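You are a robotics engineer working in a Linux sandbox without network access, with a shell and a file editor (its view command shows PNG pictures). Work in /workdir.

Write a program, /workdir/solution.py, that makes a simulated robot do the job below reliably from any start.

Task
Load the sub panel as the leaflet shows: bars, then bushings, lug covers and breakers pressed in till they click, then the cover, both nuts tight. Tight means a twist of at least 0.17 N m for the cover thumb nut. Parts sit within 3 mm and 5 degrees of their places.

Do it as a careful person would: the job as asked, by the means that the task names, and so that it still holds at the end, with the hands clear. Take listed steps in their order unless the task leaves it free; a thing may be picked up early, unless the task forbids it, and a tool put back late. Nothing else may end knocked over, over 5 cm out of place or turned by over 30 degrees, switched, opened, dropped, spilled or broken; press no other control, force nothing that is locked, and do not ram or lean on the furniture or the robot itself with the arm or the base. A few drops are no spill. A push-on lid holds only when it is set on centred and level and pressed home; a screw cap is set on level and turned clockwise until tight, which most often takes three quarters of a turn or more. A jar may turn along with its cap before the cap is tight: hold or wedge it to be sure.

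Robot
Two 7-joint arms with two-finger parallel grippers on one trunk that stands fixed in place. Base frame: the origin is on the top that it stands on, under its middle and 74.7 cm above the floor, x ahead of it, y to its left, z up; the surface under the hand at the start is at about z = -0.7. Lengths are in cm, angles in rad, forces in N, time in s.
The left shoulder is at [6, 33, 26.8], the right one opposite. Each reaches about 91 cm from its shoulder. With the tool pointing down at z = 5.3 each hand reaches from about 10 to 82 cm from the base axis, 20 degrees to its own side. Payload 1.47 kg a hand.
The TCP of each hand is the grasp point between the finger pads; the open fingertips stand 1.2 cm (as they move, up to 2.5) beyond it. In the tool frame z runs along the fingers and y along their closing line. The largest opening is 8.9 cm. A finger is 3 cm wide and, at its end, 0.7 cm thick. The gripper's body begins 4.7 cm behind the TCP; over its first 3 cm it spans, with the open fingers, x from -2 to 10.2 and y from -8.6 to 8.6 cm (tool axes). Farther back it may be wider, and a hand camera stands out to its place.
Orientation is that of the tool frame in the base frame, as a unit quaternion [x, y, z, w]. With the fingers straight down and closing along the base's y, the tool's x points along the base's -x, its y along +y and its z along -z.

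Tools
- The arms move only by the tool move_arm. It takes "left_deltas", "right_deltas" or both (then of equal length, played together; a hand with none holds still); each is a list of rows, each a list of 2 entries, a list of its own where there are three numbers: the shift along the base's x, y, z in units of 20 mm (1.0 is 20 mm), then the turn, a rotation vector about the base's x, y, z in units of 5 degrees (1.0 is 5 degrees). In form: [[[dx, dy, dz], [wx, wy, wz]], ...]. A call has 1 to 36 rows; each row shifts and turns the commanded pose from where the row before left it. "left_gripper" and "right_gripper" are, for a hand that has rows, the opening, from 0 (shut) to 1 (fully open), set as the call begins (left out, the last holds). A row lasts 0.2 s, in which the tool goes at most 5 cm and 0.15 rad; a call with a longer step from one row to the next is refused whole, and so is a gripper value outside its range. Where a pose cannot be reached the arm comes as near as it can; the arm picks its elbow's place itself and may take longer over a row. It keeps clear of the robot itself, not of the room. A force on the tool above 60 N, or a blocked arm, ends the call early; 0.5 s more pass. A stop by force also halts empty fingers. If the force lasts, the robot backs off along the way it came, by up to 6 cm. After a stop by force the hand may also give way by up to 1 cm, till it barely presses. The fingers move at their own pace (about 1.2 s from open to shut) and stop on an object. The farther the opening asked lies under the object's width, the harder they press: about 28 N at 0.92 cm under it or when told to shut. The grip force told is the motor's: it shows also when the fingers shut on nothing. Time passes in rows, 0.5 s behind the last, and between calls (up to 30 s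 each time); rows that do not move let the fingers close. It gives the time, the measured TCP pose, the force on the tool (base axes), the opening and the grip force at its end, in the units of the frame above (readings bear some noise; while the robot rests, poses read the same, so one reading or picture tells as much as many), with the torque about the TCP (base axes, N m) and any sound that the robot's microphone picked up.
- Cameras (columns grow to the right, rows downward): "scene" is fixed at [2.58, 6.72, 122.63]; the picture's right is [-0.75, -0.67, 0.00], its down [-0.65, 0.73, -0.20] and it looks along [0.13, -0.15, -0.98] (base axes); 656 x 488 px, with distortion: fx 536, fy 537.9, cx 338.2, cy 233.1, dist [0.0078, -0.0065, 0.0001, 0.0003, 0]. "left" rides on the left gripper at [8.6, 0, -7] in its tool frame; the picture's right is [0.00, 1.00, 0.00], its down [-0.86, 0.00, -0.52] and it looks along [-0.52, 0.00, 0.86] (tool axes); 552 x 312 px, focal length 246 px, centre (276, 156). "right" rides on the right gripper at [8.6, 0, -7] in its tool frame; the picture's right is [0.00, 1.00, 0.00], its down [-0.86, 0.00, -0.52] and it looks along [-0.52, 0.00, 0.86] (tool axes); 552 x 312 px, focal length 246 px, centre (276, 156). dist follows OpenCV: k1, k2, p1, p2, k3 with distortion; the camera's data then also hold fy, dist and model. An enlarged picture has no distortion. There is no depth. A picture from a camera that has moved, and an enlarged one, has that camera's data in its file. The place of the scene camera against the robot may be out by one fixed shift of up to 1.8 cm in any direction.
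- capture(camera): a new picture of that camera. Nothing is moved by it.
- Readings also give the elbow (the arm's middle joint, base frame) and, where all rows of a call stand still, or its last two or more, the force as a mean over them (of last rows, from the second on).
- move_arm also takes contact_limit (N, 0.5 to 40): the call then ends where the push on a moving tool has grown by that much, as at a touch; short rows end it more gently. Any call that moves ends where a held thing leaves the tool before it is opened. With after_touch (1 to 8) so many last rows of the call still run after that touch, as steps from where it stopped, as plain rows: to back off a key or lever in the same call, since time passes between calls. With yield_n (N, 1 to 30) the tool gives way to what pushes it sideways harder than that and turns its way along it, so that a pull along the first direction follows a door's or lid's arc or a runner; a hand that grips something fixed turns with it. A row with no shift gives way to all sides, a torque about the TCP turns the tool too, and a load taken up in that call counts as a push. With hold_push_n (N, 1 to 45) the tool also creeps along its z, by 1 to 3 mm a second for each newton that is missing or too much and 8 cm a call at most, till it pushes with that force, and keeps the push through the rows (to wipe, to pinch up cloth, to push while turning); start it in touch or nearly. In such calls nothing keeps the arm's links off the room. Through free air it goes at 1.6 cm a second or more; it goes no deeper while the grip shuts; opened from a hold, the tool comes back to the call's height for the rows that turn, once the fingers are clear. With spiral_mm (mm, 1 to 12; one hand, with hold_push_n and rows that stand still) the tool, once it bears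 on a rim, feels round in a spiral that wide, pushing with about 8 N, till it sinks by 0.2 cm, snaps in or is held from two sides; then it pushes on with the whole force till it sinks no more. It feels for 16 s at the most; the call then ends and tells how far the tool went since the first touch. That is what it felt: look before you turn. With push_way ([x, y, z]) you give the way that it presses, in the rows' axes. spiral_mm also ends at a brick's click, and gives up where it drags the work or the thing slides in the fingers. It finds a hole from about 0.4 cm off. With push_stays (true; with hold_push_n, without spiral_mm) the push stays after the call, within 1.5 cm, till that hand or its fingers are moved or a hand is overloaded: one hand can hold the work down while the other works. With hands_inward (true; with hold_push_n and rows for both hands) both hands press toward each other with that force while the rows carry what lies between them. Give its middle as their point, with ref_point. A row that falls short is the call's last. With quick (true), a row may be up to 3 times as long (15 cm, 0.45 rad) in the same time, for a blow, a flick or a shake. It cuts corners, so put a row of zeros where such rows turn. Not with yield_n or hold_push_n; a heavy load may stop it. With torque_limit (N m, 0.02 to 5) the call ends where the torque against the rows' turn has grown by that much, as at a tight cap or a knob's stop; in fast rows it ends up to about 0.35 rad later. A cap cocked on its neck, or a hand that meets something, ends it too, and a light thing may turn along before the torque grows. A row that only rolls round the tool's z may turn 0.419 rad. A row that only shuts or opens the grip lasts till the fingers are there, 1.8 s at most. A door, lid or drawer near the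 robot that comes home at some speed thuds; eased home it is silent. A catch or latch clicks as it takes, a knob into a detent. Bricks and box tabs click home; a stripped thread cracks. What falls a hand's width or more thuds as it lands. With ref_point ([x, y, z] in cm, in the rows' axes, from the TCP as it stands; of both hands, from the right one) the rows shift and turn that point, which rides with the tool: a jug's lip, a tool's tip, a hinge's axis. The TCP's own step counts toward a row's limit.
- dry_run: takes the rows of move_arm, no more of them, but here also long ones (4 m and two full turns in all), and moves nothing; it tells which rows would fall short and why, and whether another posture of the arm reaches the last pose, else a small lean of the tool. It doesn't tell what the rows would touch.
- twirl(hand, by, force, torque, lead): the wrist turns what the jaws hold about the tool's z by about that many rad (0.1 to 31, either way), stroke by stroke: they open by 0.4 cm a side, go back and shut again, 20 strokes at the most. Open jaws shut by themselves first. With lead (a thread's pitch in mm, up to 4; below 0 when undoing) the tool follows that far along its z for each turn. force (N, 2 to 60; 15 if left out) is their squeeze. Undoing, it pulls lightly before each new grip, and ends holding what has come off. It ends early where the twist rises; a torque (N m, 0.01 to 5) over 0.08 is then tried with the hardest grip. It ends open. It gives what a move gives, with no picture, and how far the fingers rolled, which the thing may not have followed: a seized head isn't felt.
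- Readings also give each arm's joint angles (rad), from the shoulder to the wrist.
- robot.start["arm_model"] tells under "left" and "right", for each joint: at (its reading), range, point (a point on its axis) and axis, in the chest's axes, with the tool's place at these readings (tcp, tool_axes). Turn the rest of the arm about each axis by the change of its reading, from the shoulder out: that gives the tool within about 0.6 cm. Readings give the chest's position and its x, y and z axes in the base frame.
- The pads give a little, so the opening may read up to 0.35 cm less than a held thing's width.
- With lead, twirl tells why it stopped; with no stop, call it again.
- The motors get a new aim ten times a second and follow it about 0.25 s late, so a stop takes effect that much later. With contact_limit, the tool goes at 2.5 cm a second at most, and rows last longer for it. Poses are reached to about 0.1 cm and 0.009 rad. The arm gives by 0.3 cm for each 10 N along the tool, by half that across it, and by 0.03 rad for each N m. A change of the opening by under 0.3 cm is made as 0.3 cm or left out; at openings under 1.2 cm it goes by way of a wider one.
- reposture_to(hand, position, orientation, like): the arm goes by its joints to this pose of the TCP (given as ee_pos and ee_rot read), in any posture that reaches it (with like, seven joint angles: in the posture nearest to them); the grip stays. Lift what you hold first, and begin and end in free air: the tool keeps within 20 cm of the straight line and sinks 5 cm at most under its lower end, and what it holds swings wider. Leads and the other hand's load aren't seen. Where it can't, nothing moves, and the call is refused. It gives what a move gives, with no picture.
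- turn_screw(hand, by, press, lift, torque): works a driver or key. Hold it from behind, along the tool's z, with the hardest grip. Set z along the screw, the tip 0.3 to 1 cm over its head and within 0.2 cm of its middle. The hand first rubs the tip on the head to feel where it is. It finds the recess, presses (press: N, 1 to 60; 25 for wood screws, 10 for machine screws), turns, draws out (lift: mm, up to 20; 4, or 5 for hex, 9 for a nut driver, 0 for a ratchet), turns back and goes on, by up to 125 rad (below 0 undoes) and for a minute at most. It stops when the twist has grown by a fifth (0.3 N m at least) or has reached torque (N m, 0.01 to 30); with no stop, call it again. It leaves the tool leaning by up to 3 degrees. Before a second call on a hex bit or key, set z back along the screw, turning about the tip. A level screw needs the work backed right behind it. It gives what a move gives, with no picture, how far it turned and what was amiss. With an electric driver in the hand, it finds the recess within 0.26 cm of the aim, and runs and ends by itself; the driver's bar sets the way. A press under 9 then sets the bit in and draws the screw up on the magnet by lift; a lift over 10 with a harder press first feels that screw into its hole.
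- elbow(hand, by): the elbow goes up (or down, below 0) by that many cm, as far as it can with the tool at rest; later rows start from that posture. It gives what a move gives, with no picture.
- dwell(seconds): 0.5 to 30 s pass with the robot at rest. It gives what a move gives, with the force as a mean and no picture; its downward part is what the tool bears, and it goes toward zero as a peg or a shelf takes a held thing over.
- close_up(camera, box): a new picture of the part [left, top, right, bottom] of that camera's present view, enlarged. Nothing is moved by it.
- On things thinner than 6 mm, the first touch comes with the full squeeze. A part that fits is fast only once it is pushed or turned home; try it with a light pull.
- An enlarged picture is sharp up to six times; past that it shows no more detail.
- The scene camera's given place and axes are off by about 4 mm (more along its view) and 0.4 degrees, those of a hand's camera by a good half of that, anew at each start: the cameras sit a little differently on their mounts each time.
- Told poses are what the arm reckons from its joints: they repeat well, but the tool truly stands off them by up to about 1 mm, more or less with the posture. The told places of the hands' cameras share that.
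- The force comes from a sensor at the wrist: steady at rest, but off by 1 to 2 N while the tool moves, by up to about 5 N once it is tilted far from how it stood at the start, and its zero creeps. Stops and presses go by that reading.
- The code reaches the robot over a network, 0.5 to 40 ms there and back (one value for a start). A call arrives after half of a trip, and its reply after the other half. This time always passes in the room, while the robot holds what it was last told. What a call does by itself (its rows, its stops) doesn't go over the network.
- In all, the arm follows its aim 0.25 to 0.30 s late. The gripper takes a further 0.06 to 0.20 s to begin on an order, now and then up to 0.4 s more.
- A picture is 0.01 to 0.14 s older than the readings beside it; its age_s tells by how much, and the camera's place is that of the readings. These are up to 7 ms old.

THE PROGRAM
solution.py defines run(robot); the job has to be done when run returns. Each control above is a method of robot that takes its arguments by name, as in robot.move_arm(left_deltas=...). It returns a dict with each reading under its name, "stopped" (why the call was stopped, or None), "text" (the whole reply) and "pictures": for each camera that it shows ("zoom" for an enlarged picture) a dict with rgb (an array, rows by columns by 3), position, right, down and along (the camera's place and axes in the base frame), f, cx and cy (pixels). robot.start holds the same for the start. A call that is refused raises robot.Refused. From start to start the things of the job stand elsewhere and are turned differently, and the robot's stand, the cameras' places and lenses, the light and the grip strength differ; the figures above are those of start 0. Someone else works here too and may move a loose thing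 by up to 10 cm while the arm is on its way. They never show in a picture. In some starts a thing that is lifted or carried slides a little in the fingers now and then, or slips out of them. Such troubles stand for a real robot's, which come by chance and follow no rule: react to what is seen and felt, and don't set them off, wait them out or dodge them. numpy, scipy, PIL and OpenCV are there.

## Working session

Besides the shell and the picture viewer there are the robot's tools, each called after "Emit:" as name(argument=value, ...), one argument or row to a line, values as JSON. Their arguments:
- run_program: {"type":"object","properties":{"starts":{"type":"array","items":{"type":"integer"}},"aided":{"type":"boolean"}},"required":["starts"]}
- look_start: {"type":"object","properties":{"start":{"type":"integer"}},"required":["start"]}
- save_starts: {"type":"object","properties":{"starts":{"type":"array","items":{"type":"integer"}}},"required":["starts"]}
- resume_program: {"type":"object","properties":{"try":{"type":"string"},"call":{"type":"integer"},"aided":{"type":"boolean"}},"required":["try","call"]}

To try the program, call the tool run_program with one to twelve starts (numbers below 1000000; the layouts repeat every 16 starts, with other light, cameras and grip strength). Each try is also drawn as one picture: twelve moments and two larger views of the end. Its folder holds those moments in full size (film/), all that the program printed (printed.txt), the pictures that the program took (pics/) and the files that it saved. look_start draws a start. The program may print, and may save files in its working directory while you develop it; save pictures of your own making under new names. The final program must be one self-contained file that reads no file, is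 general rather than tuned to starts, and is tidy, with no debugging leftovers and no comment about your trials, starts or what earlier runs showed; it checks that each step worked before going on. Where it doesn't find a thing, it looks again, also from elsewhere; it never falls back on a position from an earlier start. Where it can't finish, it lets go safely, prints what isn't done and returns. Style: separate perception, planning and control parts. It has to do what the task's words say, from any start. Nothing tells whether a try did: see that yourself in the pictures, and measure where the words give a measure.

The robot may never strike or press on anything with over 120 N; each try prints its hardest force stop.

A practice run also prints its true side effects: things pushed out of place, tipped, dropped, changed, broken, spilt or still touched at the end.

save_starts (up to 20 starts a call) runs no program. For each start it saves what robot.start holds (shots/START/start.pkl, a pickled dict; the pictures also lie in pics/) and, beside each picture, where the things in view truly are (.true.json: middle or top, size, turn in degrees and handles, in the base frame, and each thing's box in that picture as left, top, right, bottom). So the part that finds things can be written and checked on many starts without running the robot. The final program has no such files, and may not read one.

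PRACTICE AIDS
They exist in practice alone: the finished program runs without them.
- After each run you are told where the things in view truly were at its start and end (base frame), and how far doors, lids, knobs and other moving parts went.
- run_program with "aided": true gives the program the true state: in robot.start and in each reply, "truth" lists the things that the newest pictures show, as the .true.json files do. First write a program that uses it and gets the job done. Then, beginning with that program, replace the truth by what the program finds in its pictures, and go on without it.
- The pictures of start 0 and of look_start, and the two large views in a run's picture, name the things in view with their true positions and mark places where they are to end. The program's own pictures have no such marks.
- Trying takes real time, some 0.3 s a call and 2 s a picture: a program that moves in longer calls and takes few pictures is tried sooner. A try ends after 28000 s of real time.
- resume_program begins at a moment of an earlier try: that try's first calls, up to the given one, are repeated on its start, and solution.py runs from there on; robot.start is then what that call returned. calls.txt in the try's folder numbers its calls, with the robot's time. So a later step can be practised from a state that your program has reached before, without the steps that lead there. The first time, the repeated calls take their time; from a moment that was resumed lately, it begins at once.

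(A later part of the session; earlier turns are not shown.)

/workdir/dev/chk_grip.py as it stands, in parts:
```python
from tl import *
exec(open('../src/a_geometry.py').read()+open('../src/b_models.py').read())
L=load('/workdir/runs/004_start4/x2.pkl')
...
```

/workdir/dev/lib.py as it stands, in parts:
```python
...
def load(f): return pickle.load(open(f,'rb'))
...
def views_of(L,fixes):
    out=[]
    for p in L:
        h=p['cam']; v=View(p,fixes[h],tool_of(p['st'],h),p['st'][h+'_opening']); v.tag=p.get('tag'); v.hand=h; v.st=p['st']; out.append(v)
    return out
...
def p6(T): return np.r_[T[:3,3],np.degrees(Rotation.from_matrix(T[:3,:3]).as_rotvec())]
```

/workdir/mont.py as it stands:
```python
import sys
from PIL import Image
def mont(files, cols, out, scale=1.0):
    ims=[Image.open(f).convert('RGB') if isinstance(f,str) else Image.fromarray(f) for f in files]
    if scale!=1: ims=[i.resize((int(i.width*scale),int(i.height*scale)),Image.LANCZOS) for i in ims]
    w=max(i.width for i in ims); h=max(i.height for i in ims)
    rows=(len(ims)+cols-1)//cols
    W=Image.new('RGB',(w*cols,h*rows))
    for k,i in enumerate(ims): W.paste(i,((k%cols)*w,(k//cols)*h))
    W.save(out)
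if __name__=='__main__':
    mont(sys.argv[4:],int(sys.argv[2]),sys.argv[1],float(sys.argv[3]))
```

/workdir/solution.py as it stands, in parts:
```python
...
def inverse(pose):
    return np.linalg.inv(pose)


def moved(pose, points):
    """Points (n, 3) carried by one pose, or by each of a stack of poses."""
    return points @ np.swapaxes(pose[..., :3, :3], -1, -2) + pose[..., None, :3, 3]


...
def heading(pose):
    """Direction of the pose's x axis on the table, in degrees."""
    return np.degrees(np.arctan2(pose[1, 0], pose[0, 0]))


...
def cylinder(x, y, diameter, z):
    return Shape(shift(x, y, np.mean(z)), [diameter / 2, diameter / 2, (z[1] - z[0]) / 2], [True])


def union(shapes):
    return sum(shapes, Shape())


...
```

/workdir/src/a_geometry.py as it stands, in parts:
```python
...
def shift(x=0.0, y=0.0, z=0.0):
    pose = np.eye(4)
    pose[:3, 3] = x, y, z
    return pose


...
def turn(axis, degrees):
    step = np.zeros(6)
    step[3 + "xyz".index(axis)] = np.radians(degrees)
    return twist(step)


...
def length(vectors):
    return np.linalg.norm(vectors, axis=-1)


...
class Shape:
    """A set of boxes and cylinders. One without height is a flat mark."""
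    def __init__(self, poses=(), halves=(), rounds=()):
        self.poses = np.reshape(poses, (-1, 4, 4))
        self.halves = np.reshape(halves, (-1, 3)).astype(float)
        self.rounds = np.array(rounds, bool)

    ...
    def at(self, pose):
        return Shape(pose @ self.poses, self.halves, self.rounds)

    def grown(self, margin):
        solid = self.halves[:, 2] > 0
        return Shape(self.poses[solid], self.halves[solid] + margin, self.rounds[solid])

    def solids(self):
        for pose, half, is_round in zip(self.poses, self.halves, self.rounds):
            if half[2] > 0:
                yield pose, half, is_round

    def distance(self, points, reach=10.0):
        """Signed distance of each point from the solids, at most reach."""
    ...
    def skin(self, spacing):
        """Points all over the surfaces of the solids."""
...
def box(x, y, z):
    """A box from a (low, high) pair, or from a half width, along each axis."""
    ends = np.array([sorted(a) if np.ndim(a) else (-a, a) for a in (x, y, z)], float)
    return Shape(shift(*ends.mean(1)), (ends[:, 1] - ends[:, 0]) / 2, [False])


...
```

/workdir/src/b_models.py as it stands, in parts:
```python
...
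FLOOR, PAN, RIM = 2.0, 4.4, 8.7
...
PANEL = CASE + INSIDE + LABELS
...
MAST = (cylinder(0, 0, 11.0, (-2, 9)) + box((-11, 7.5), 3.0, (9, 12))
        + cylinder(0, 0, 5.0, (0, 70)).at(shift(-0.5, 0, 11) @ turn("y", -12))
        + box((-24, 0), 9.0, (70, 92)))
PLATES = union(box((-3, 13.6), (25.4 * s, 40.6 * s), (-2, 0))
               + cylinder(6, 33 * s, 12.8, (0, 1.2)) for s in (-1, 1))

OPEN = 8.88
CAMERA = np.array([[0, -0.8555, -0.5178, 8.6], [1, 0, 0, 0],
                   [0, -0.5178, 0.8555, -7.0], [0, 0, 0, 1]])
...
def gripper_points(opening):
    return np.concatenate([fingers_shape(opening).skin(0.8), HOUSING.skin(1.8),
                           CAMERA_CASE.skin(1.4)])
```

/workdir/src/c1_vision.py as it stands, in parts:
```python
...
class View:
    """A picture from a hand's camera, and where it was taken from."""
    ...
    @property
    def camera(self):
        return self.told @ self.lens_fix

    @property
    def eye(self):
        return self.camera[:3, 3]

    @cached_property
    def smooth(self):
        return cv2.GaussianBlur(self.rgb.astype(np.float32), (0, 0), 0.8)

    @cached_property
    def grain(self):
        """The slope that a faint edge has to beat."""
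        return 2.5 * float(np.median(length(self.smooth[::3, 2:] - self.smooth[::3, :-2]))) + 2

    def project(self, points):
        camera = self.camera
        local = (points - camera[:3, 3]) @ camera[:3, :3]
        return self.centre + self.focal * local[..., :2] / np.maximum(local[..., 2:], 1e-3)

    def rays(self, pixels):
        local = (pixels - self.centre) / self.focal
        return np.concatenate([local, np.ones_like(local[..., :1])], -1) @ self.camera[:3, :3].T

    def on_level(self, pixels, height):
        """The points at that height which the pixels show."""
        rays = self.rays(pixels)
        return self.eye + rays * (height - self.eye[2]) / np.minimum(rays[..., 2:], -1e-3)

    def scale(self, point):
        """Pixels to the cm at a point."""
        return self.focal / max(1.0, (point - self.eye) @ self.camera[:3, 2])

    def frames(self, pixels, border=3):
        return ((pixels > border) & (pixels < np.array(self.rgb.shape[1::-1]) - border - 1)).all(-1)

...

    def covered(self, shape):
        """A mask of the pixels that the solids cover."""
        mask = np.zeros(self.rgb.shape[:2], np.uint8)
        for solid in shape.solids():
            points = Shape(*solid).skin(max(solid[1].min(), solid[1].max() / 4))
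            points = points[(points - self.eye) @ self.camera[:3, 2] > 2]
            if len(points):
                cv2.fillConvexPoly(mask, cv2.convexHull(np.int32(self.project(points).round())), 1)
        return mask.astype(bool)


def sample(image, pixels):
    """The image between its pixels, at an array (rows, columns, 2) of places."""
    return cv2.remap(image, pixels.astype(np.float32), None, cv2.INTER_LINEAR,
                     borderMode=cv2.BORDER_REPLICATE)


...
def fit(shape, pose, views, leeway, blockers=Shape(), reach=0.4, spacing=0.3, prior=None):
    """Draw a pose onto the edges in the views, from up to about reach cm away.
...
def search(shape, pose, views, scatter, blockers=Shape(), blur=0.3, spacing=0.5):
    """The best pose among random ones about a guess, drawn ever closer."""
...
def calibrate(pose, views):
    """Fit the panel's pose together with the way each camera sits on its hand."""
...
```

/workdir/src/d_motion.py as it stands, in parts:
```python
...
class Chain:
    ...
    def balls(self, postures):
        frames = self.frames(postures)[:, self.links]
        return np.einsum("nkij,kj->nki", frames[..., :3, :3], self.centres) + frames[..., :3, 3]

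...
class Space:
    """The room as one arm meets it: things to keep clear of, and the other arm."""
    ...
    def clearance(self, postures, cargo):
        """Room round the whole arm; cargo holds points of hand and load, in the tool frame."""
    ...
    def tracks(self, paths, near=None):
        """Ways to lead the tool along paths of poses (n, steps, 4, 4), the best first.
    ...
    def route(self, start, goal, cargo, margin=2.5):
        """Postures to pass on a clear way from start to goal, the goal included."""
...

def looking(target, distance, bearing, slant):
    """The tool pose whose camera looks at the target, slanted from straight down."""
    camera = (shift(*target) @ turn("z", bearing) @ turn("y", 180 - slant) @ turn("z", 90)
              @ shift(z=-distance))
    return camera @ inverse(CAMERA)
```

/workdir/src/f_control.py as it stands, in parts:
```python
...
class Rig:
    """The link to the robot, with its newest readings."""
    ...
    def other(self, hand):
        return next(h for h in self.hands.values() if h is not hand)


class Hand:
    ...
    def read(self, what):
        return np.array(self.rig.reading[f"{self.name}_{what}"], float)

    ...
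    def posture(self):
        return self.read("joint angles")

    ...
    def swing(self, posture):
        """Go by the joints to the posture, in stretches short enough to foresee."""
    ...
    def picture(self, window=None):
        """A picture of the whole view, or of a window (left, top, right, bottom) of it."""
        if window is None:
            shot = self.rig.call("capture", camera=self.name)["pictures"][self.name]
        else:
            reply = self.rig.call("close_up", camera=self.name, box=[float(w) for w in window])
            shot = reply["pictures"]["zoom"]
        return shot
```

View /tmp/m.png

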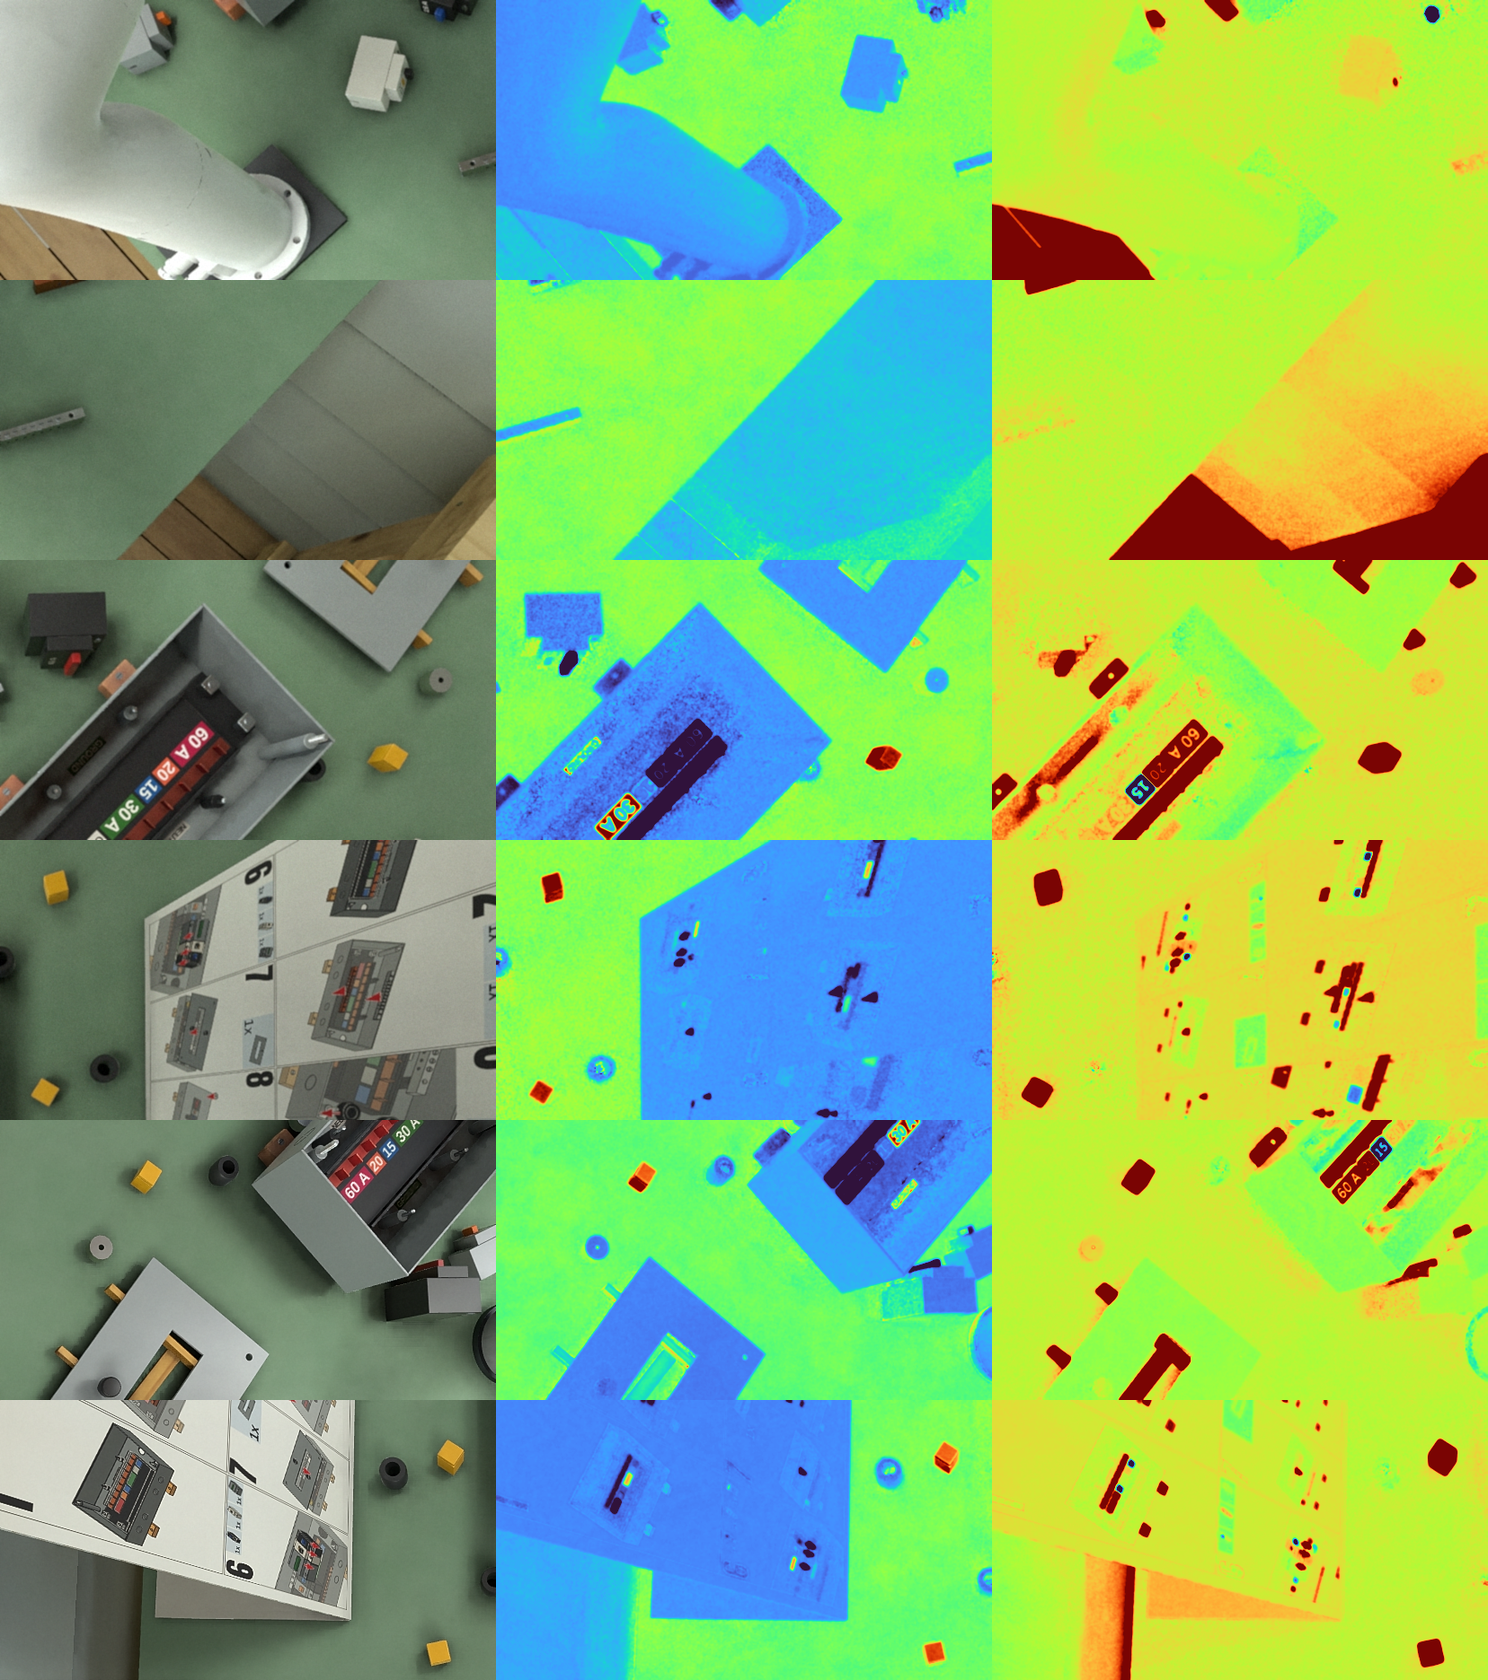

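```bash
cd /workdir; python3 - <<'E'
s=open('src/c1_vision.py').read()
a=s.index("    def covered(self, shape):"); b=s.index("def sample(image")
s=s[:a]+'''    @cached_property
    def clutter(self):
        """0 where the picture shows the bare green table, 1 where it shows anything else."""
        tints, light = tint(self.smooth), self.smooth[..., 1]
        green = (tints.max(-1) < -0.08) & (np.abs(tints[..., 0] - tints[..., 1]) < 0.3)
        if green.mean() < 0.02:
            return np.ones(light.shape, np.float32)
        table = np.median(tints[green][::7], axis=0)
        off = length(tints - table) / length(table)
        dark = 1.0 - 2 * light / np.median(light[green][::7])
        return np.clip(np.maximum(2.5 * off - 0.6, 3 * dark - 0.7), 0, 1).astype(np.float32)


def tint(rgb):
    """Red and blue against green, on a scale that brightness does not change."""
    logs = np.log(rgb + 6.0)
    return logs[..., ::2] - logs[..., 1:2]


'''+s[b:]
open('src/c1_vision.py','w').write(s)
E
cat > src/c2_table.py <<'E'
# =============================================================================
# Perception: what lies where on the table
# =============================================================================

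class TableMap:
    """Level slices through the room, carved out wherever a view sees bare table behind."""

    def __init__(self, views, table, low, high, cell):
        self.views, self.table, self.cell, self.low = views, table, cell, np.array(low, float)
        self.size = tuple(np.ceil((high - self.low) / cell).astype(int))
        self.slices = {}

    def places(self, height):
        """The middles of all cells at a height over the table: (rows, columns, 3)."""
        x, y = np.meshgrid(*[self.low[k] + self.cell * np.arange(self.size[k]) for k in (0, 1)])
        return np.dstack([x, y, np.full_like(x, self.table + height)])

    def slice(self, height):
        """1 where something may be at that height over the table, 0 where nothing is."""
        height = round(height, 1)
        if height not in self.slices:
            filled = np.ones(self.size[::-1], np.float32)
            for view in self.views:
                lens = np.diag([view.focal, view.focal, 1.0])
                lens[:2, 2] = view.centre
                grid = np.diag([self.cell, self.cell, 0.0])
                grid[:, 2] = np.append(self.low, self.table + height) - view.eye
                mapping = lens @ view.camera[:3, :3].T @ grid
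                seen = cv2.warpPerspective(view.clutter, mapping, self.size, borderValue=1,
                                           flags=cv2.INTER_LINEAR | cv2.WARP_INVERSE_MAP)
                depth = (mapping[2, 0] * np.arange(self.size[0]) + mapping[2, 2]
                         + mapping[2, 1] * np.arange(self.size[1])[:, None])
                np.minimum(filled, seen, out=filled, where=depth > 0)
            self.slices[height] = filled
        return self.slices[height]

    def match(self, shape, height, known=Shape()):
        """The score and pose at which the shape's cut at a height suits the map best.

        Cells that the known things take up speak neither for nor against it.
        """
        filled = self.slice(height).copy()
        filled[known.distance(self.places(height), 1) < 0.3] = 0.5
        radius = length(shape.skin(1.0)[:, :2]).max()
        cells = int(radius / self.cell) + 6
        x, y = np.meshgrid(*[self.cell * np.arange(-cells, cells + 1)] * 2)
        points = np.dstack([x, y, np.full_like(x, height - 0.1)])
        best, first = (-1.0, None), None
        for yaw in np.linspace(0, 360, 4 * int(0.7 * radius / self.cell + 1), endpoint=False):
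            away = shape.grown(0).cut(height - 0.1).at(turn("z", yaw)).distance(points) / self.cell
            inside, ring = away < -0.5, (away > 1) & (away < 4)
            if first is None:
                first = inside
            elif (first != inside).sum() < 3:
                break
            kernel = np.float32(inside / inside.sum() - ring / ring.sum())
            scores = cv2.filter2D(filled, -1, kernel, borderType=cv2.BORDER_REPLICATE)
            _, score, _, cell = cv2.minMaxLoc(scores)
            if score > best[0]:
                place = self.low + self.cell * np.array(cell)
                best = score, shift(*place, self.table) @ turn("z", yaw)
        return best


def showing(views, point, count):
    """The views that show a point most sharply."""
    return sorted((v for v in views if v.frames(v.project(point), -40)
                   and (point - v.eye) @ v.camera[:3, 2] > 0), key=lambda v: -v.scale(point))[:count]


def find_panel(chart):
    """The panel's pose: first from its rim, then which way round from its insides."""
    _, pose = chart.match(box(15.25, 8.75, (0, RIM)), RIM)
    views = showing(chart.views, pose[:3, 3], 12)
    found = []
    for way in (0, 180):
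        guess = search(PANEL, pose @ turn("z", way), views, (1.2, 1.2, 1.2, 0, 0, 0.06),
                       blur=0.6, spacing=1.5)
        found.append(fit(PANEL, guess, views, (1, 1, 1, 0, 0, 0.1), reach=0.6, spacing=1.0))
    return max(found, key=lambda f: f[1])


E
python3 - <<'E'
s=open('/workdir/src/a_geometry.py').read()
s=s.replace('''    def solids(self):''','''    def cut(self, height):
        """The solids that reach through a height, drawn out far above and below it."""
        rise = np.abs(self.poses[:, 2, :3])
        through = np.abs(self.poses[:, 2, 3] - height) < (rise * self.halves).sum(1)
        upright = rise[:, 2] > 0.9
        return Shape(self.poses[through], (self.halves + 50 * (rise > 0.9))[through],
                     (self.rounds & upright)[through])

    def solids(self):''')
open('/workdir/src/a_geometry.py','w').write(s)
s=open('/workdir/src/c2_table.py').read()
s=s.replace("shape.grown(0).cut(","shape.cut(")
open('/workdir/src/c2_table.py','w').write(s)
E
cat > dev/t_map.py <<'E'
from lib import *
fx={'left':np.eye(4),'right':np.eye(4)}
V=[v for v in views_of(load('/workdir/runs/008_start20/survey.pkl'),fx) if v.focal>300]
t=time.time()
M=TableMap(V,-0.6,(-8,-85),(78,90),0.5)
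P,s=find_panel(M); print(p6(P),s,time.time()-t)
P=calibrate(P,V); print(p6(P),p6(fx['left']),p6(fx['right']),time.time()-t)
M=TableMap(V,P[2,3],(-8,-85),(78,90),0.2)
ims=[np.uint8(np.dstack([M.slice(h)]*3)*255)[::-1] for h in (0.3,1.5,2.4,5,8.7)]
print(time.time()-t)
mont(ims,5,'/tmp/m.png',0.9)
E
cd dev; python3 t_map.py
```

```text
[ 31.594   0.186  -0.526   0.      0.    -89.154] 0.620581328868866 4.25292181968689
[ 31.593   0.087  -0.739   0.      0.    -89.138] [-0.085  0.178  0.231  0.334  0.042 -0.001] [ 0.457  0.11   0.099 -0.065 -0.207  0.109] 5.879369735717773
6.260441303253174
```

View /tmp/m.png

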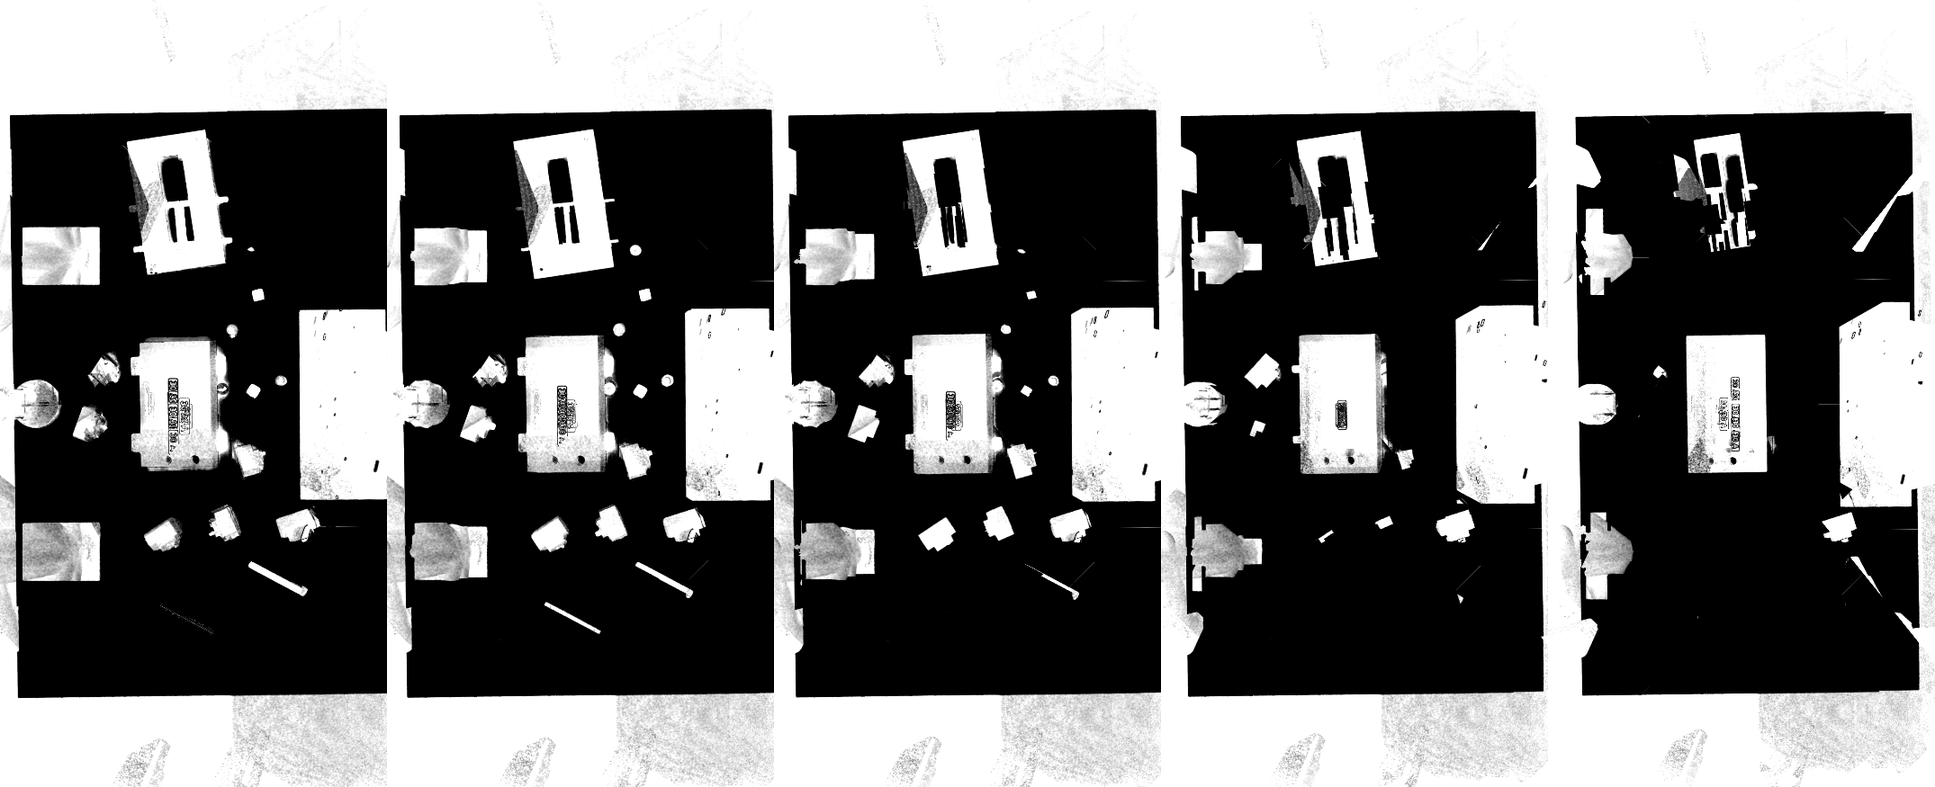

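```bash
cd /workdir; python3 - <<'E'
s=open('src/c1_vision.py').read()
s=s.replace('''    @cached_property
    def clutter(self):''','''    def covered(self, shape):
        """A mask of the pixels that the solids cover."""
        mask, camera = np.zeros(self.rgb.shape[:2], np.uint8), self.camera
        for solid in shape.solids():
            points = Shape(*solid).skin(max(solid[1].min(), solid[1].max() / 4))
            points = points[(points - camera[:3, 3]) @ camera[:3, 2] > 2]
            if len(points):
                cv2.fillConvexPoly(mask, cv2.convexHull(np.int32(self.project(points))), 1)
        return mask.astype(bool)

    @cached_property
    def clutter(self):''')
s=s.replace('''        return np.clip(np.maximum(2.5 * off - 0.6, 3 * dark - 0.7), 0, 1).astype(np.float32)''','''        robot = self.covered(self.fingers + MAST + COLUMNS)
        return np.maximum.reduce([2.5 * off - 0.6, 3 * dark - 0.7, robot]).clip(0, 1).astype("f4")''')
open('src/c1_vision.py','w').write(s)
s=open('src/b_models.py').read()
s=s.replace('''
OPEN = 8.88''','''COLUMNS = union(cylinder(6, 33 * s, 11.0, (0, 32)) for s in (-1, 1))

OPEN = 8.88''')
open('src/b_models.py','w').write(s)
s=open('src/d_motion.py').read()
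a=s.index("def looking(")
s=s[:a]+'''def looking(eye, target, rolls=range(0, 360, 30)):
    """Tool poses whose camera stands at the eye and looks at the target."""
    along = np.subtract(target, eye) / length(np.subtract(target, eye))
    right = np.cross((1, 0, 0), along)
    camera = shift(*eye)
    camera[:3, :3] = np.transpose([right, np.cross(along, right), along * length(right)])
    camera[:3, :3] /= length(right)
    return np.array([camera @ turn("z", roll) @ inverse(CAMERA) for roll in rolls])


'''
open('src/d_motion.py','w').write(s)
s=open('src/f_control.py').read()
s=s.replace('''        return shot
''','''        return View(shot, self.lens_fix, self.pose, self.opening)
''')
open('src/f_control.py','w').write(s)
E
cat > dev/x6.py <<'E'
import pickle, time
LOG=[]
_init=View.__init__
def _rec(self,shot,fix,tool,opening):
    _init(self,shot,fix,tool,opening); LOG.append(dict(shot))
View.__init__=_rec
def run(robot):
    np.set_printoptions(precision=2,suppress=True,linewidth=160)
    rig=Rig(robot)
    obst=MAST+PLATES+box((-10,90),120,(-5,11))+box((49,90),120,(0,28))+box((76,99),150,(0,150))
    def go(h,poses):
        o=rig.other(h); S=Space(h.chain,obst,o.chain.balls(o.posture[None])[0],o.chain.radii); cargo=gripper_points(OPEN)[::3]
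        for c,k,tr in S.tracks(np.array(poses)[:,None],h.posture):
            if S.clearance(tr,cargo)[0]<2.5: continue
            for q in S.route(h.posture,tr[0],cargo): h.swing(q)
            return True
        print('none',h.name,poses[0][:3,3]); return False
    V=[]
    def shots(h,tag):
        for w in ((0,0,276,156),(276,0,552,156),(0,156,276,312),(276,156,552,312)):
            V.append(h.picture(w)); p=LOG[-1]; p['tag']=tag; p['cam']=h.name; p['st']={k:v for k,v in rig.reading.items() if k!='pictures'}
    L,R=rig.hands['left'],rig.hands['right']
    park=lambda h: go(h,[shift(22,62*h.chain.side,36)@turn('z',b)@turn('y',180) for b in range(0,360,45)])
    park(L)
    for h in (R,L):
        s=h.chain.side
        for x,y in ((16,62),(48,60),(52,30),(20,16),(34+14*-s,0)):
            if go(h,looking((x,y*s,47),(x+(32-x)*0.3,y*s*0.9,0))): shots(h,'survey')
        if h is R: park(h)
    P,sup=find_panel(TableMap(V,-0.6,(-8,-60),(60,60),0.5))
    for h in (L,R):
        for x,y in ((-18,0),(0,10),(18,0),(0,-10)):
            e,t=moved(P,np.array([(x,y,38),(0,0,4)]))
            if go(h,looking(e,t)): shots(h,'cal')
        park(h)
    P=calibrate(P,V)
    print(P[:3,3],heading(P),sup,rig.reading['time'])
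    pickle.dump(LOG,open('survey.pkl','wb'))
E
cat > dev/mk.sh <<'E'
#!/bin/sh
cd /workdir; cat src/[a-z]*.py "$@" > solution.py
E
chmod +x dev/mk.sh; dev/mk.sh dev/x6.py; python3 -c "import solution"
```

```text
(no output)
```

Emit:
run_program(
  starts=[16,17,18,19],
  aided=true,
)

```text
start 16: the program crashed; ended at 31 s after 55 calls; force stops 0; side effects: none; picture: runs/009_start16/film.png
truly, at the start (base frame, cm): silver neutral bar middle [40.3, -51.8, 0.1], turned -90.0 degrees; copper ground bar middle [44.2, -18.8, 0.1], turned -120.0 degrees; gray panel cover middle [46.5, 40.3, 2.0], turned 97.0 degrees; black double breaker middle [17.4, -26.0, 1.8], turned -105.0 degrees; black single breaker middle [34.5, -36.9, 0.6], turned 126.0 degrees; gray double breaker middle [43.7, 1.6, 1.8], turned -25.0 degrees; white single breaker middle [32.6, -49.4, 0.6], turned 158.0 degrees; black single breaker middle [56.9, -32.6, 0.6], turned -87.0 degrees; black cable bushing middle [15.5, 16.5, 0.5], turned -164.0 degrees; yellow lug cover middle [26.6, 14.6, 0.4], turned -109.0 degrees; cover thumb nut middle [34.6, 14.2, 0.1], turned -70.0 degrees; black cable bushing middle [15.1, -5.7, 0.5], turned -180.0 degrees; yellow lug cover middle [39.8, 16.9, 0.4], turned 157.0 degrees; cover thumb nut middle [25.5, 20.1, 0.1], turned -80.0 degrees; leaflet middle [63.5, -1.4, 12.6], turned -90.0 degrees
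truly, at the end (base frame, cm): silver neutral bar middle [40.3, -51.8, 0.1], turned -90.0 degrees; copper ground bar middle [44.2, -18.8, 0.1], turned -120.0 degrees; gray panel cover middle [46.5, 40.3, 2.0], turned 97.0 degrees; black double breaker middle [17.4, -26.0, 1.8], turned -105.0 degrees; gray single breaker middle [11.5, -45.5, 0.6], turned 102.0 degrees; black single breaker middle [34.5, -36.9, 0.6], turned 126.0 degrees; gray double breaker middle [43.7, 1.6, 1.8], turned -25.0 degrees; white single breaker middle [32.6, -49.4, 0.6], turned 158.0 degrees; black single breaker middle [56.9, -32.6, 0.6], turned -87.0 degrees; black cable bushing middle [15.5, 16.5, 0.5], turned -164.0 degrees; yellow lug cover middle [26.6, 14.6, 0.4], turned -109.0 degrees; cover thumb nut middle [34.6, 14.2, 0.1], turned -70.0 degrees; black cable bushing middle [15.1, -5.7, 0.5], turned -180.0 degrees; yellow lug cover middle [39.8, 16.9, 0.4], turned 157.0 degrees; cover thumb nut middle [25.5, 20.1, 0.1], turned -80.0 degrees
Traceback (most recent call last):
  File "solution.py", line 1045, in run
    P,sup=find_panel(TableMap(V,-0.6,(-8,-60),(60,60),0.5))
          ~~~~~~~~~~^^^^^^^^^^^^^^^^^^^^^^^^^^^^^^^^^^^^^^^
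  File "solution.py", line 657, in find_panel
    _, pose = chart.match(box(15.25, 8.75, (0, RIM)), RIM)
              ~~~~~~~~~~~^^^^^^^^^^^^^^^^^^^^^^^^^^^^^^^^^
  File "solution.py", line 626, in match
    filled = self.slice(height).copy()
             ~~~~~~~~~~^^^^^^^^
  File "solution.py", line 613, in slice
    seen = cv2.warpPerspective(view.clutter, mapping, self.size, borderValue=1,
                               ^^^^^^^^^^^^
  File "solution.py", line 435, in clutter
    robot = self.covered(self.fingers + MAST + COLUMNS)
  File "solution.py", line 419, in covered
    points = Shape(*solid).skin(max(solid[1].min(), solid[1].max() / 4))
  File "solution.py", line 157, in skin
    for pose, half, is_round in self.solids():
                                ~~~~~~~~~~~^^
  File "solution.py", line 115, in solids
    for pose, half, is_round in zip(self.poses, self.halves, self.rounds):
                                ~~~^^^^^^^^^^^^^^^^^^^^^^^^^^^^^^^^^^^^^^
TypeError: iteration over a 0-d array

start 17: the program crashed; ended at 32 s after 57 calls; force stops 0; side effects: none; picture: runs/009_start17/film.png
truly, at the start (base frame, cm): silver neutral bar middle [59.6, -41.2, 0.6], turned 49.0 degrees; copper ground bar middle [41.8, -19.8, 0.6], turned -65.0 degrees; gray panel cover middle [38.6, 32.6, 2.4], turned -14.0 degrees; black double breaker middle [23.4, -36.0, 2.3], turned 97.0 degrees; gray single breaker middle [1.2, -16.0, 1.0], turned -129.0 degrees; black single breaker middle [38.2, -51.9, 1.0], turned 85.0 degrees; gray double breaker middle [41.3, -6.4, 2.3], turned -146.0 degrees; white single breaker middle [39.6, -32.7, 1.0], turned 99.0 degrees; black single breaker middle [16.4, -49.5, 1.0], turned 128.0 degrees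; black cable bushing middle [29.5, 14.9, 0.9], turned -60.0 degrees; yellow lug cover middle [18.5, -3.3, 0.8], turned 70.0 degrees; cover thumb nut middle [24.2, 17.3, 0.5], turned -101.0 degrees; black cable bushing middle [36.4, 13.8, 0.9], turned 15.0 degrees; yellow lug cover middle [10.3, 2.8, 0.8], turned 9.0 degrees; cover thumb nut middle [46.4, 11.4, 0.5], turned -20.0 degrees; leaflet middle [63.2, -11.3, 13.0], turned -96.0 degrees
truly, at the end (base frame, cm): silver neutral bar middle [59.6, -41.2, 0.6], turned 49.0 degrees; copper ground bar middle [41.8, -19.8, 0.6], turned -65.0 degrees; gray panel cover middle [38.6, 32.6, 2.4], turned -14.0 degrees; black double breaker middle [23.4, -36.0, 2.3], turned 97.0 degrees; gray single breaker middle [1.2, -16.0, 1.0], turned -129.0 degrees; black single breaker middle [38.2, -51.9, 1.0], turned 85.0 degrees; gray double breaker middle [41.3, -6.4, 2.3], turned -146.0 degrees; white single breaker middle [39.6, -32.7, 1.0], turned 99.0 degrees; black single breaker middle [16.4, -49.5, 1.0], turned 128.0 degrees; black cable bushing middle [29.5, 14.9, 0.9], turned -60.0 degrees; yellow lug cover middle [18.5, -3.3, 0.8], turned 70.0 degrees; cover thumb nut middle [24.2, 17.3, 0.5], turned -101.0 degrees; black cable bushing middle [36.4, 13.8, 0.9], turned 15.0 degrees; yellow lug cover middle [10.3, 2.8, 0.8], turned 9.0 degrees; cover thumb nut middle [46.4, 11.4, 0.5], turned -20.0 degrees
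Traceback (most recent call last):
  File "solution.py", line 1045, in run
    P,sup=find_panel(TableMap(V,-0.6,(-8,-60),(60,60),0.5))
          ~~~~~~~~~~^^^^^^^^^^^^^^^^^^^^^^^^^^^^^^^^^^^^^^^
  File "solution.py", line 657, in find_panel
    _, pose = chart.match(box(15.25, 8.75, (0, RIM)), RIM)
              ~~~~~~~~~~~^^^^^^^^^^^^^^^^^^^^^^^^^^^^^^^^^
  File "solution.py", line 626, in match
    filled = self.slice(height).copy()
             ~~~~~~~~~~^^^^^^^^
  File "solution.py", line 613, in slice
    seen = cv2.warpPerspective(view.clutter, mapping, self.size, borderValue=1,
                               ^^^^^^^^^^^^
  File "solution.py", line 435, in clutter
    robot = self.covered(self.fingers + MAST + COLUMNS)
  File "solution.py", line 419, in covered
    points = Shape(*solid).skin(max(solid[1].min(), solid[1].max() / 4))
  File "solution.py", line 157, in skin
    for pose, half, is_round in self.solids():
                                ~~~~~~~~~~~^^
  File "solution.py", line 115, in solids
    for pose, half, is_round in zip(self.poses, self.halves, self.rounds):
                                ~~~^^^^^^^^^^^^^^^^^^^^^^^^^^^^^^^^^^^^^^
TypeError: iteration over a 0-d array

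start 18: the program crashed; ended at 34 s after 57 calls; force stops 0; side effects: none; picture: runs/009_start18/film.png
truly, at the start (base frame, cm): silver neutral bar middle [57.1, -22.1, 0.2], turned -88.0 degrees; copper ground bar middle [47.2, -0.1, 0.2], turned -93.0 degrees; gray panel cover middle [44.9, 56.2, 2.1], turned -17.0 degrees; black double breaker middle [32.3, -23.5, 1.9], turned -50.0 degrees; gray single breaker middle [29.6, -8.7, 0.7], turned -44.0 degrees; black single breaker middle [19.4, -30.7, 0.7], turned -153.0 degrees; gray double breaker middle [44.3, 23.3, 1.9], turned -5.0 degrees; white single breaker middle [12.5, -9.1, 0.7], turned -81.0 degrees; black single breaker middle [49.3, -19.5, 0.7], turned 97.0 degrees; black cable bushing middle [41.7, 6.1, 0.6], turned -128.0 degrees; yellow lug cover middle [12.5, 24.4, 0.5], turned 66.0 degrees; cover thumb nut middle [18.3, 26.7, 0.2], turned 108.0 degrees; black cable bushing middle [6.5, 21.9, 0.6], turned -42.0 degrees; yellow lug cover middle [45.1, 34.1, 0.5], turned 21.0 degrees; cover thumb nut middle [24.9, 33.1, 0.2], turned 67.0 degrees; leaflet middle [64.8, 19.4, 12.7], turned -87.0 degrees
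truly, at the end (base frame, cm): silver neutral bar middle [57.1, -22.1, 0.2], turned -88.0 degrees; copper ground bar middle [47.2, -0.1, 0.2], turned -93.0 degrees; gray panel cover middle [44.9, 56.2, 2.1], turned -17.0 degrees; black double breaker middle [32.3, -23.5, 1.9], turned -50.0 degrees; gray single breaker middle [29.6, -8.7, 0.7], turned -44.0 degrees; black single breaker middle [19.4, -30.7, 0.7], turned -153.0 degrees; gray double breaker middle [44.3, 23.3, 1.9], turned -5.0 degrees; white single breaker middle [12.5, -9.1, 0.7], turned -81.0 degrees; black single breaker middle [49.3, -19.5, 0.7], turned 97.0 degrees; black cable bushing middle [41.7, 6.1, 0.6], turned -128.0 degrees; yellow lug cover middle [12.5, 24.4, 0.5], turned 66.0 degrees; cover thumb nut middle [18.3, 26.7, 0.2], turned 108.0 degrees; black cable bushing middle [6.5, 21.9, 0.6], turned -42.0 degrees; yellow lug cover middle [45.1, 34.1, 0.5], turned 21.0 degrees; cover thumb nut middle [24.9, 33.1, 0.2], turned 67.0 degrees
Traceback (most recent call last):
  File "solution.py", line 1045, in run
    P,sup=find_panel(TableMap(V,-0.6,(-8,-60),(60,60),0.5))
          ~~~~~~~~~~^^^^^^^^^^^^^^^^^^^^^^^^^^^^^^^^^^^^^^^
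  File "solution.py", line 657, in find_panel
    _, pose = chart.match(box(15.25, 8.75, (0, RIM)), RIM)
              ~~~~~~~~~~~^^^^^^^^^^^^^^^^^^^^^^^^^^^^^^^^^
  File "solution.py", line 626, in match
    filled = self.slice(height).copy()
             ~~~~~~~~~~^^^^^^^^
  File "solution.py", line 613, in slice
    seen = cv2.warpPerspective(view.clutter, mapping, self.size, borderValue=1,
                               ^^^^^^^^^^^^
  File "solution.py", line 435, in clutter
    robot = self.covered(self.fingers + MAST + COLUMNS)
  File "solution.py", line 419, in covered
    points = Shape(*solid).skin(max(solid[1].min(), solid[1].max() / 4))
  File "solution.py", line 157, in skin
    for pose, half, is_round in self.solids():
                                ~~~~~~~~~~~^^
  File "solution.py", line 115, in solids
    for pose, half, is_round in zip(self.poses, self.halves, self.rounds):
                                ~~~^^^^^^^^^^^^^^^^^^^^^^^^^^^^^^^^^^^^^^
TypeError: iteration over a 0-d array

start 19: the program crashed; ended at 34 s after 56 calls; force stops 0; side effects: none; picture: runs/009_start19/film.png
truly, at the start (base frame, cm): silver neutral bar middle [57.2, -1.6, -0.2], turned 45.0 degrees; copper ground bar middle [42.1, 5.6, -0.2], turned -74.0 degrees; gray panel cover middle [33.5, 72.7, 1.5], turned 166.0 degrees; black double breaker middle [29.7, 3.5, 1.5], turned -84.0 degrees; gray single breaker middle [25.7, -19.0, 0.3], turned -107.0 degrees; gray double breaker middle [41.8, 21.2, 1.5], turned -76.0 degrees; white single breaker middle [16.7, 4.8, 0.3], turned 119.0 degrees; black single breaker middle [34.2, -7.2, 0.3], turned -79.0 degrees; black cable bushing middle [15.3, 50.1, 0.2], turned 82.0 degrees; yellow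 lug cover middle [13.3, 20.9, 0.1], turned 72.0 degrees; cover thumb nut middle [51.1, 31.0, -0.2], turned 40.0 degrees; black cable bushing middle [39.4, 47.0, 0.2], turned -125.0 degrees; yellow lug cover middle [50.5, 36.7, 0.1], turned 158.0 degrees; cover thumb nut middle [51.7, 21.8, -0.2], turned 165.0 degrees; panel cover rest middle [33.8, 64.5, -0.3], turned 98.0 degrees
truly, at the end (base frame, cm): silver neutral bar middle [57.2, -1.6, -0.2], turned 45.0 degrees; copper ground bar middle [42.1, 5.6, -0.2], turned -74.0 degrees; gray panel cover middle [33.5, 72.7, 1.5], turned 166.0 degrees; black double breaker middle [29.7, 3.5, 1.5], turned -84.0 degrees; gray single breaker middle [25.7, -19.0, 0.3], turned -107.0 degrees; black single breaker middle [13.0, -10.5, 0.3], turned -80.0 degrees; gray double breaker middle [41.8, 21.2, 1.5], turned -76.0 degrees; white single breaker middle [16.7, 4.8, 0.3], turned 119.0 degrees; black single breaker middle [34.2, -7.2, 0.3], turned -79.0 degrees; black cable bushing middle [15.3, 50.1, 0.2], turned 82.0 degrees; yellow lug cover middle [13.3, 20.9, 0.1], turned 72.0 degrees; cover thumb nut middle [51.1, 31.0, -0.2], turned 40.0 degrees; black cable bushing middle [39.4, 47.0, 0.2], turned -125.0 degrees; yellow lug cover middle [50.5, 36.7, 0.1], turned 158.0 degrees; cover thumb nut middle [51.7, 21.8, -0.2], turned 165.0 degrees
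Traceback (most recent call last):
  File "solution.py", line 1045, in run
    P,sup=find_panel(TableMap(V,-0.6,(-8,-60),(60,60),0.5))
          ~~~~~~~~~~^^^^^^^^^^^^^^^^^^^^^^^^^^^^^^^^^^^^^^^
  File "solution.py", line 657, in find_panel
    _, pose = chart.match(box(15.25, 8.75, (0, RIM)), RIM)
              ~~~~~~~~~~~^^^^^^^^^^^^^^^^^^^^^^^^^^^^^^^^^
  File "solution.py", line 626, in match
    filled = self.slice(height).copy()
             ~~~~~~~~~~^^^^^^^^
  File "solution.py", line 613, in slice
    seen = cv2.warpPerspective(view.clutter, mapping, self.size, borderValue=1,
                               ^^^^^^^^^^^^
  File "solution.py", line 435, in clutter
    robot = self.covered(self.fingers + MAST + COLUMNS)
  File "solution.py", line 419, in covered
    points = Shape(*solid).skin(max(solid[1].min(), solid[1].max() / 4))
  File "solution.py", line 157, in skin
    for pose, half, is_round in self.solids():
                                ~~~~~~~~~~~^^
  File "solution.py", line 115, in solids
    for pose, half, is_round in zip(self.poses, self.halves, self.rounds):
                                ~~~^^^^^^^^^^^^^^^^^^^^^^^^^^^^^^^^^^^^^^
TypeError: iteration over a 0-d array
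```

```bash
cd /workdir; sed -i 's/self.rounds = np.array(rounds, bool)/self.rounds = np.array(rounds, bool).reshape(-1)/' src/a_geometry.py; cd dev; python3 t_map.py && cd .. && dev/mk.sh dev/x6.py
```

```text
[ 31.594   0.186  -0.526   0.      0.    -89.154] 0.620581328868866 4.427349328994751
[ 31.593   0.087  -0.739   0.      0.    -89.138] [-0.085  0.178  0.231  0.334  0.042 -0.001] [ 0.457  0.11   0.099 -0.065 -0.207  0.109] 6.092253684997559
6.490370988845825
```

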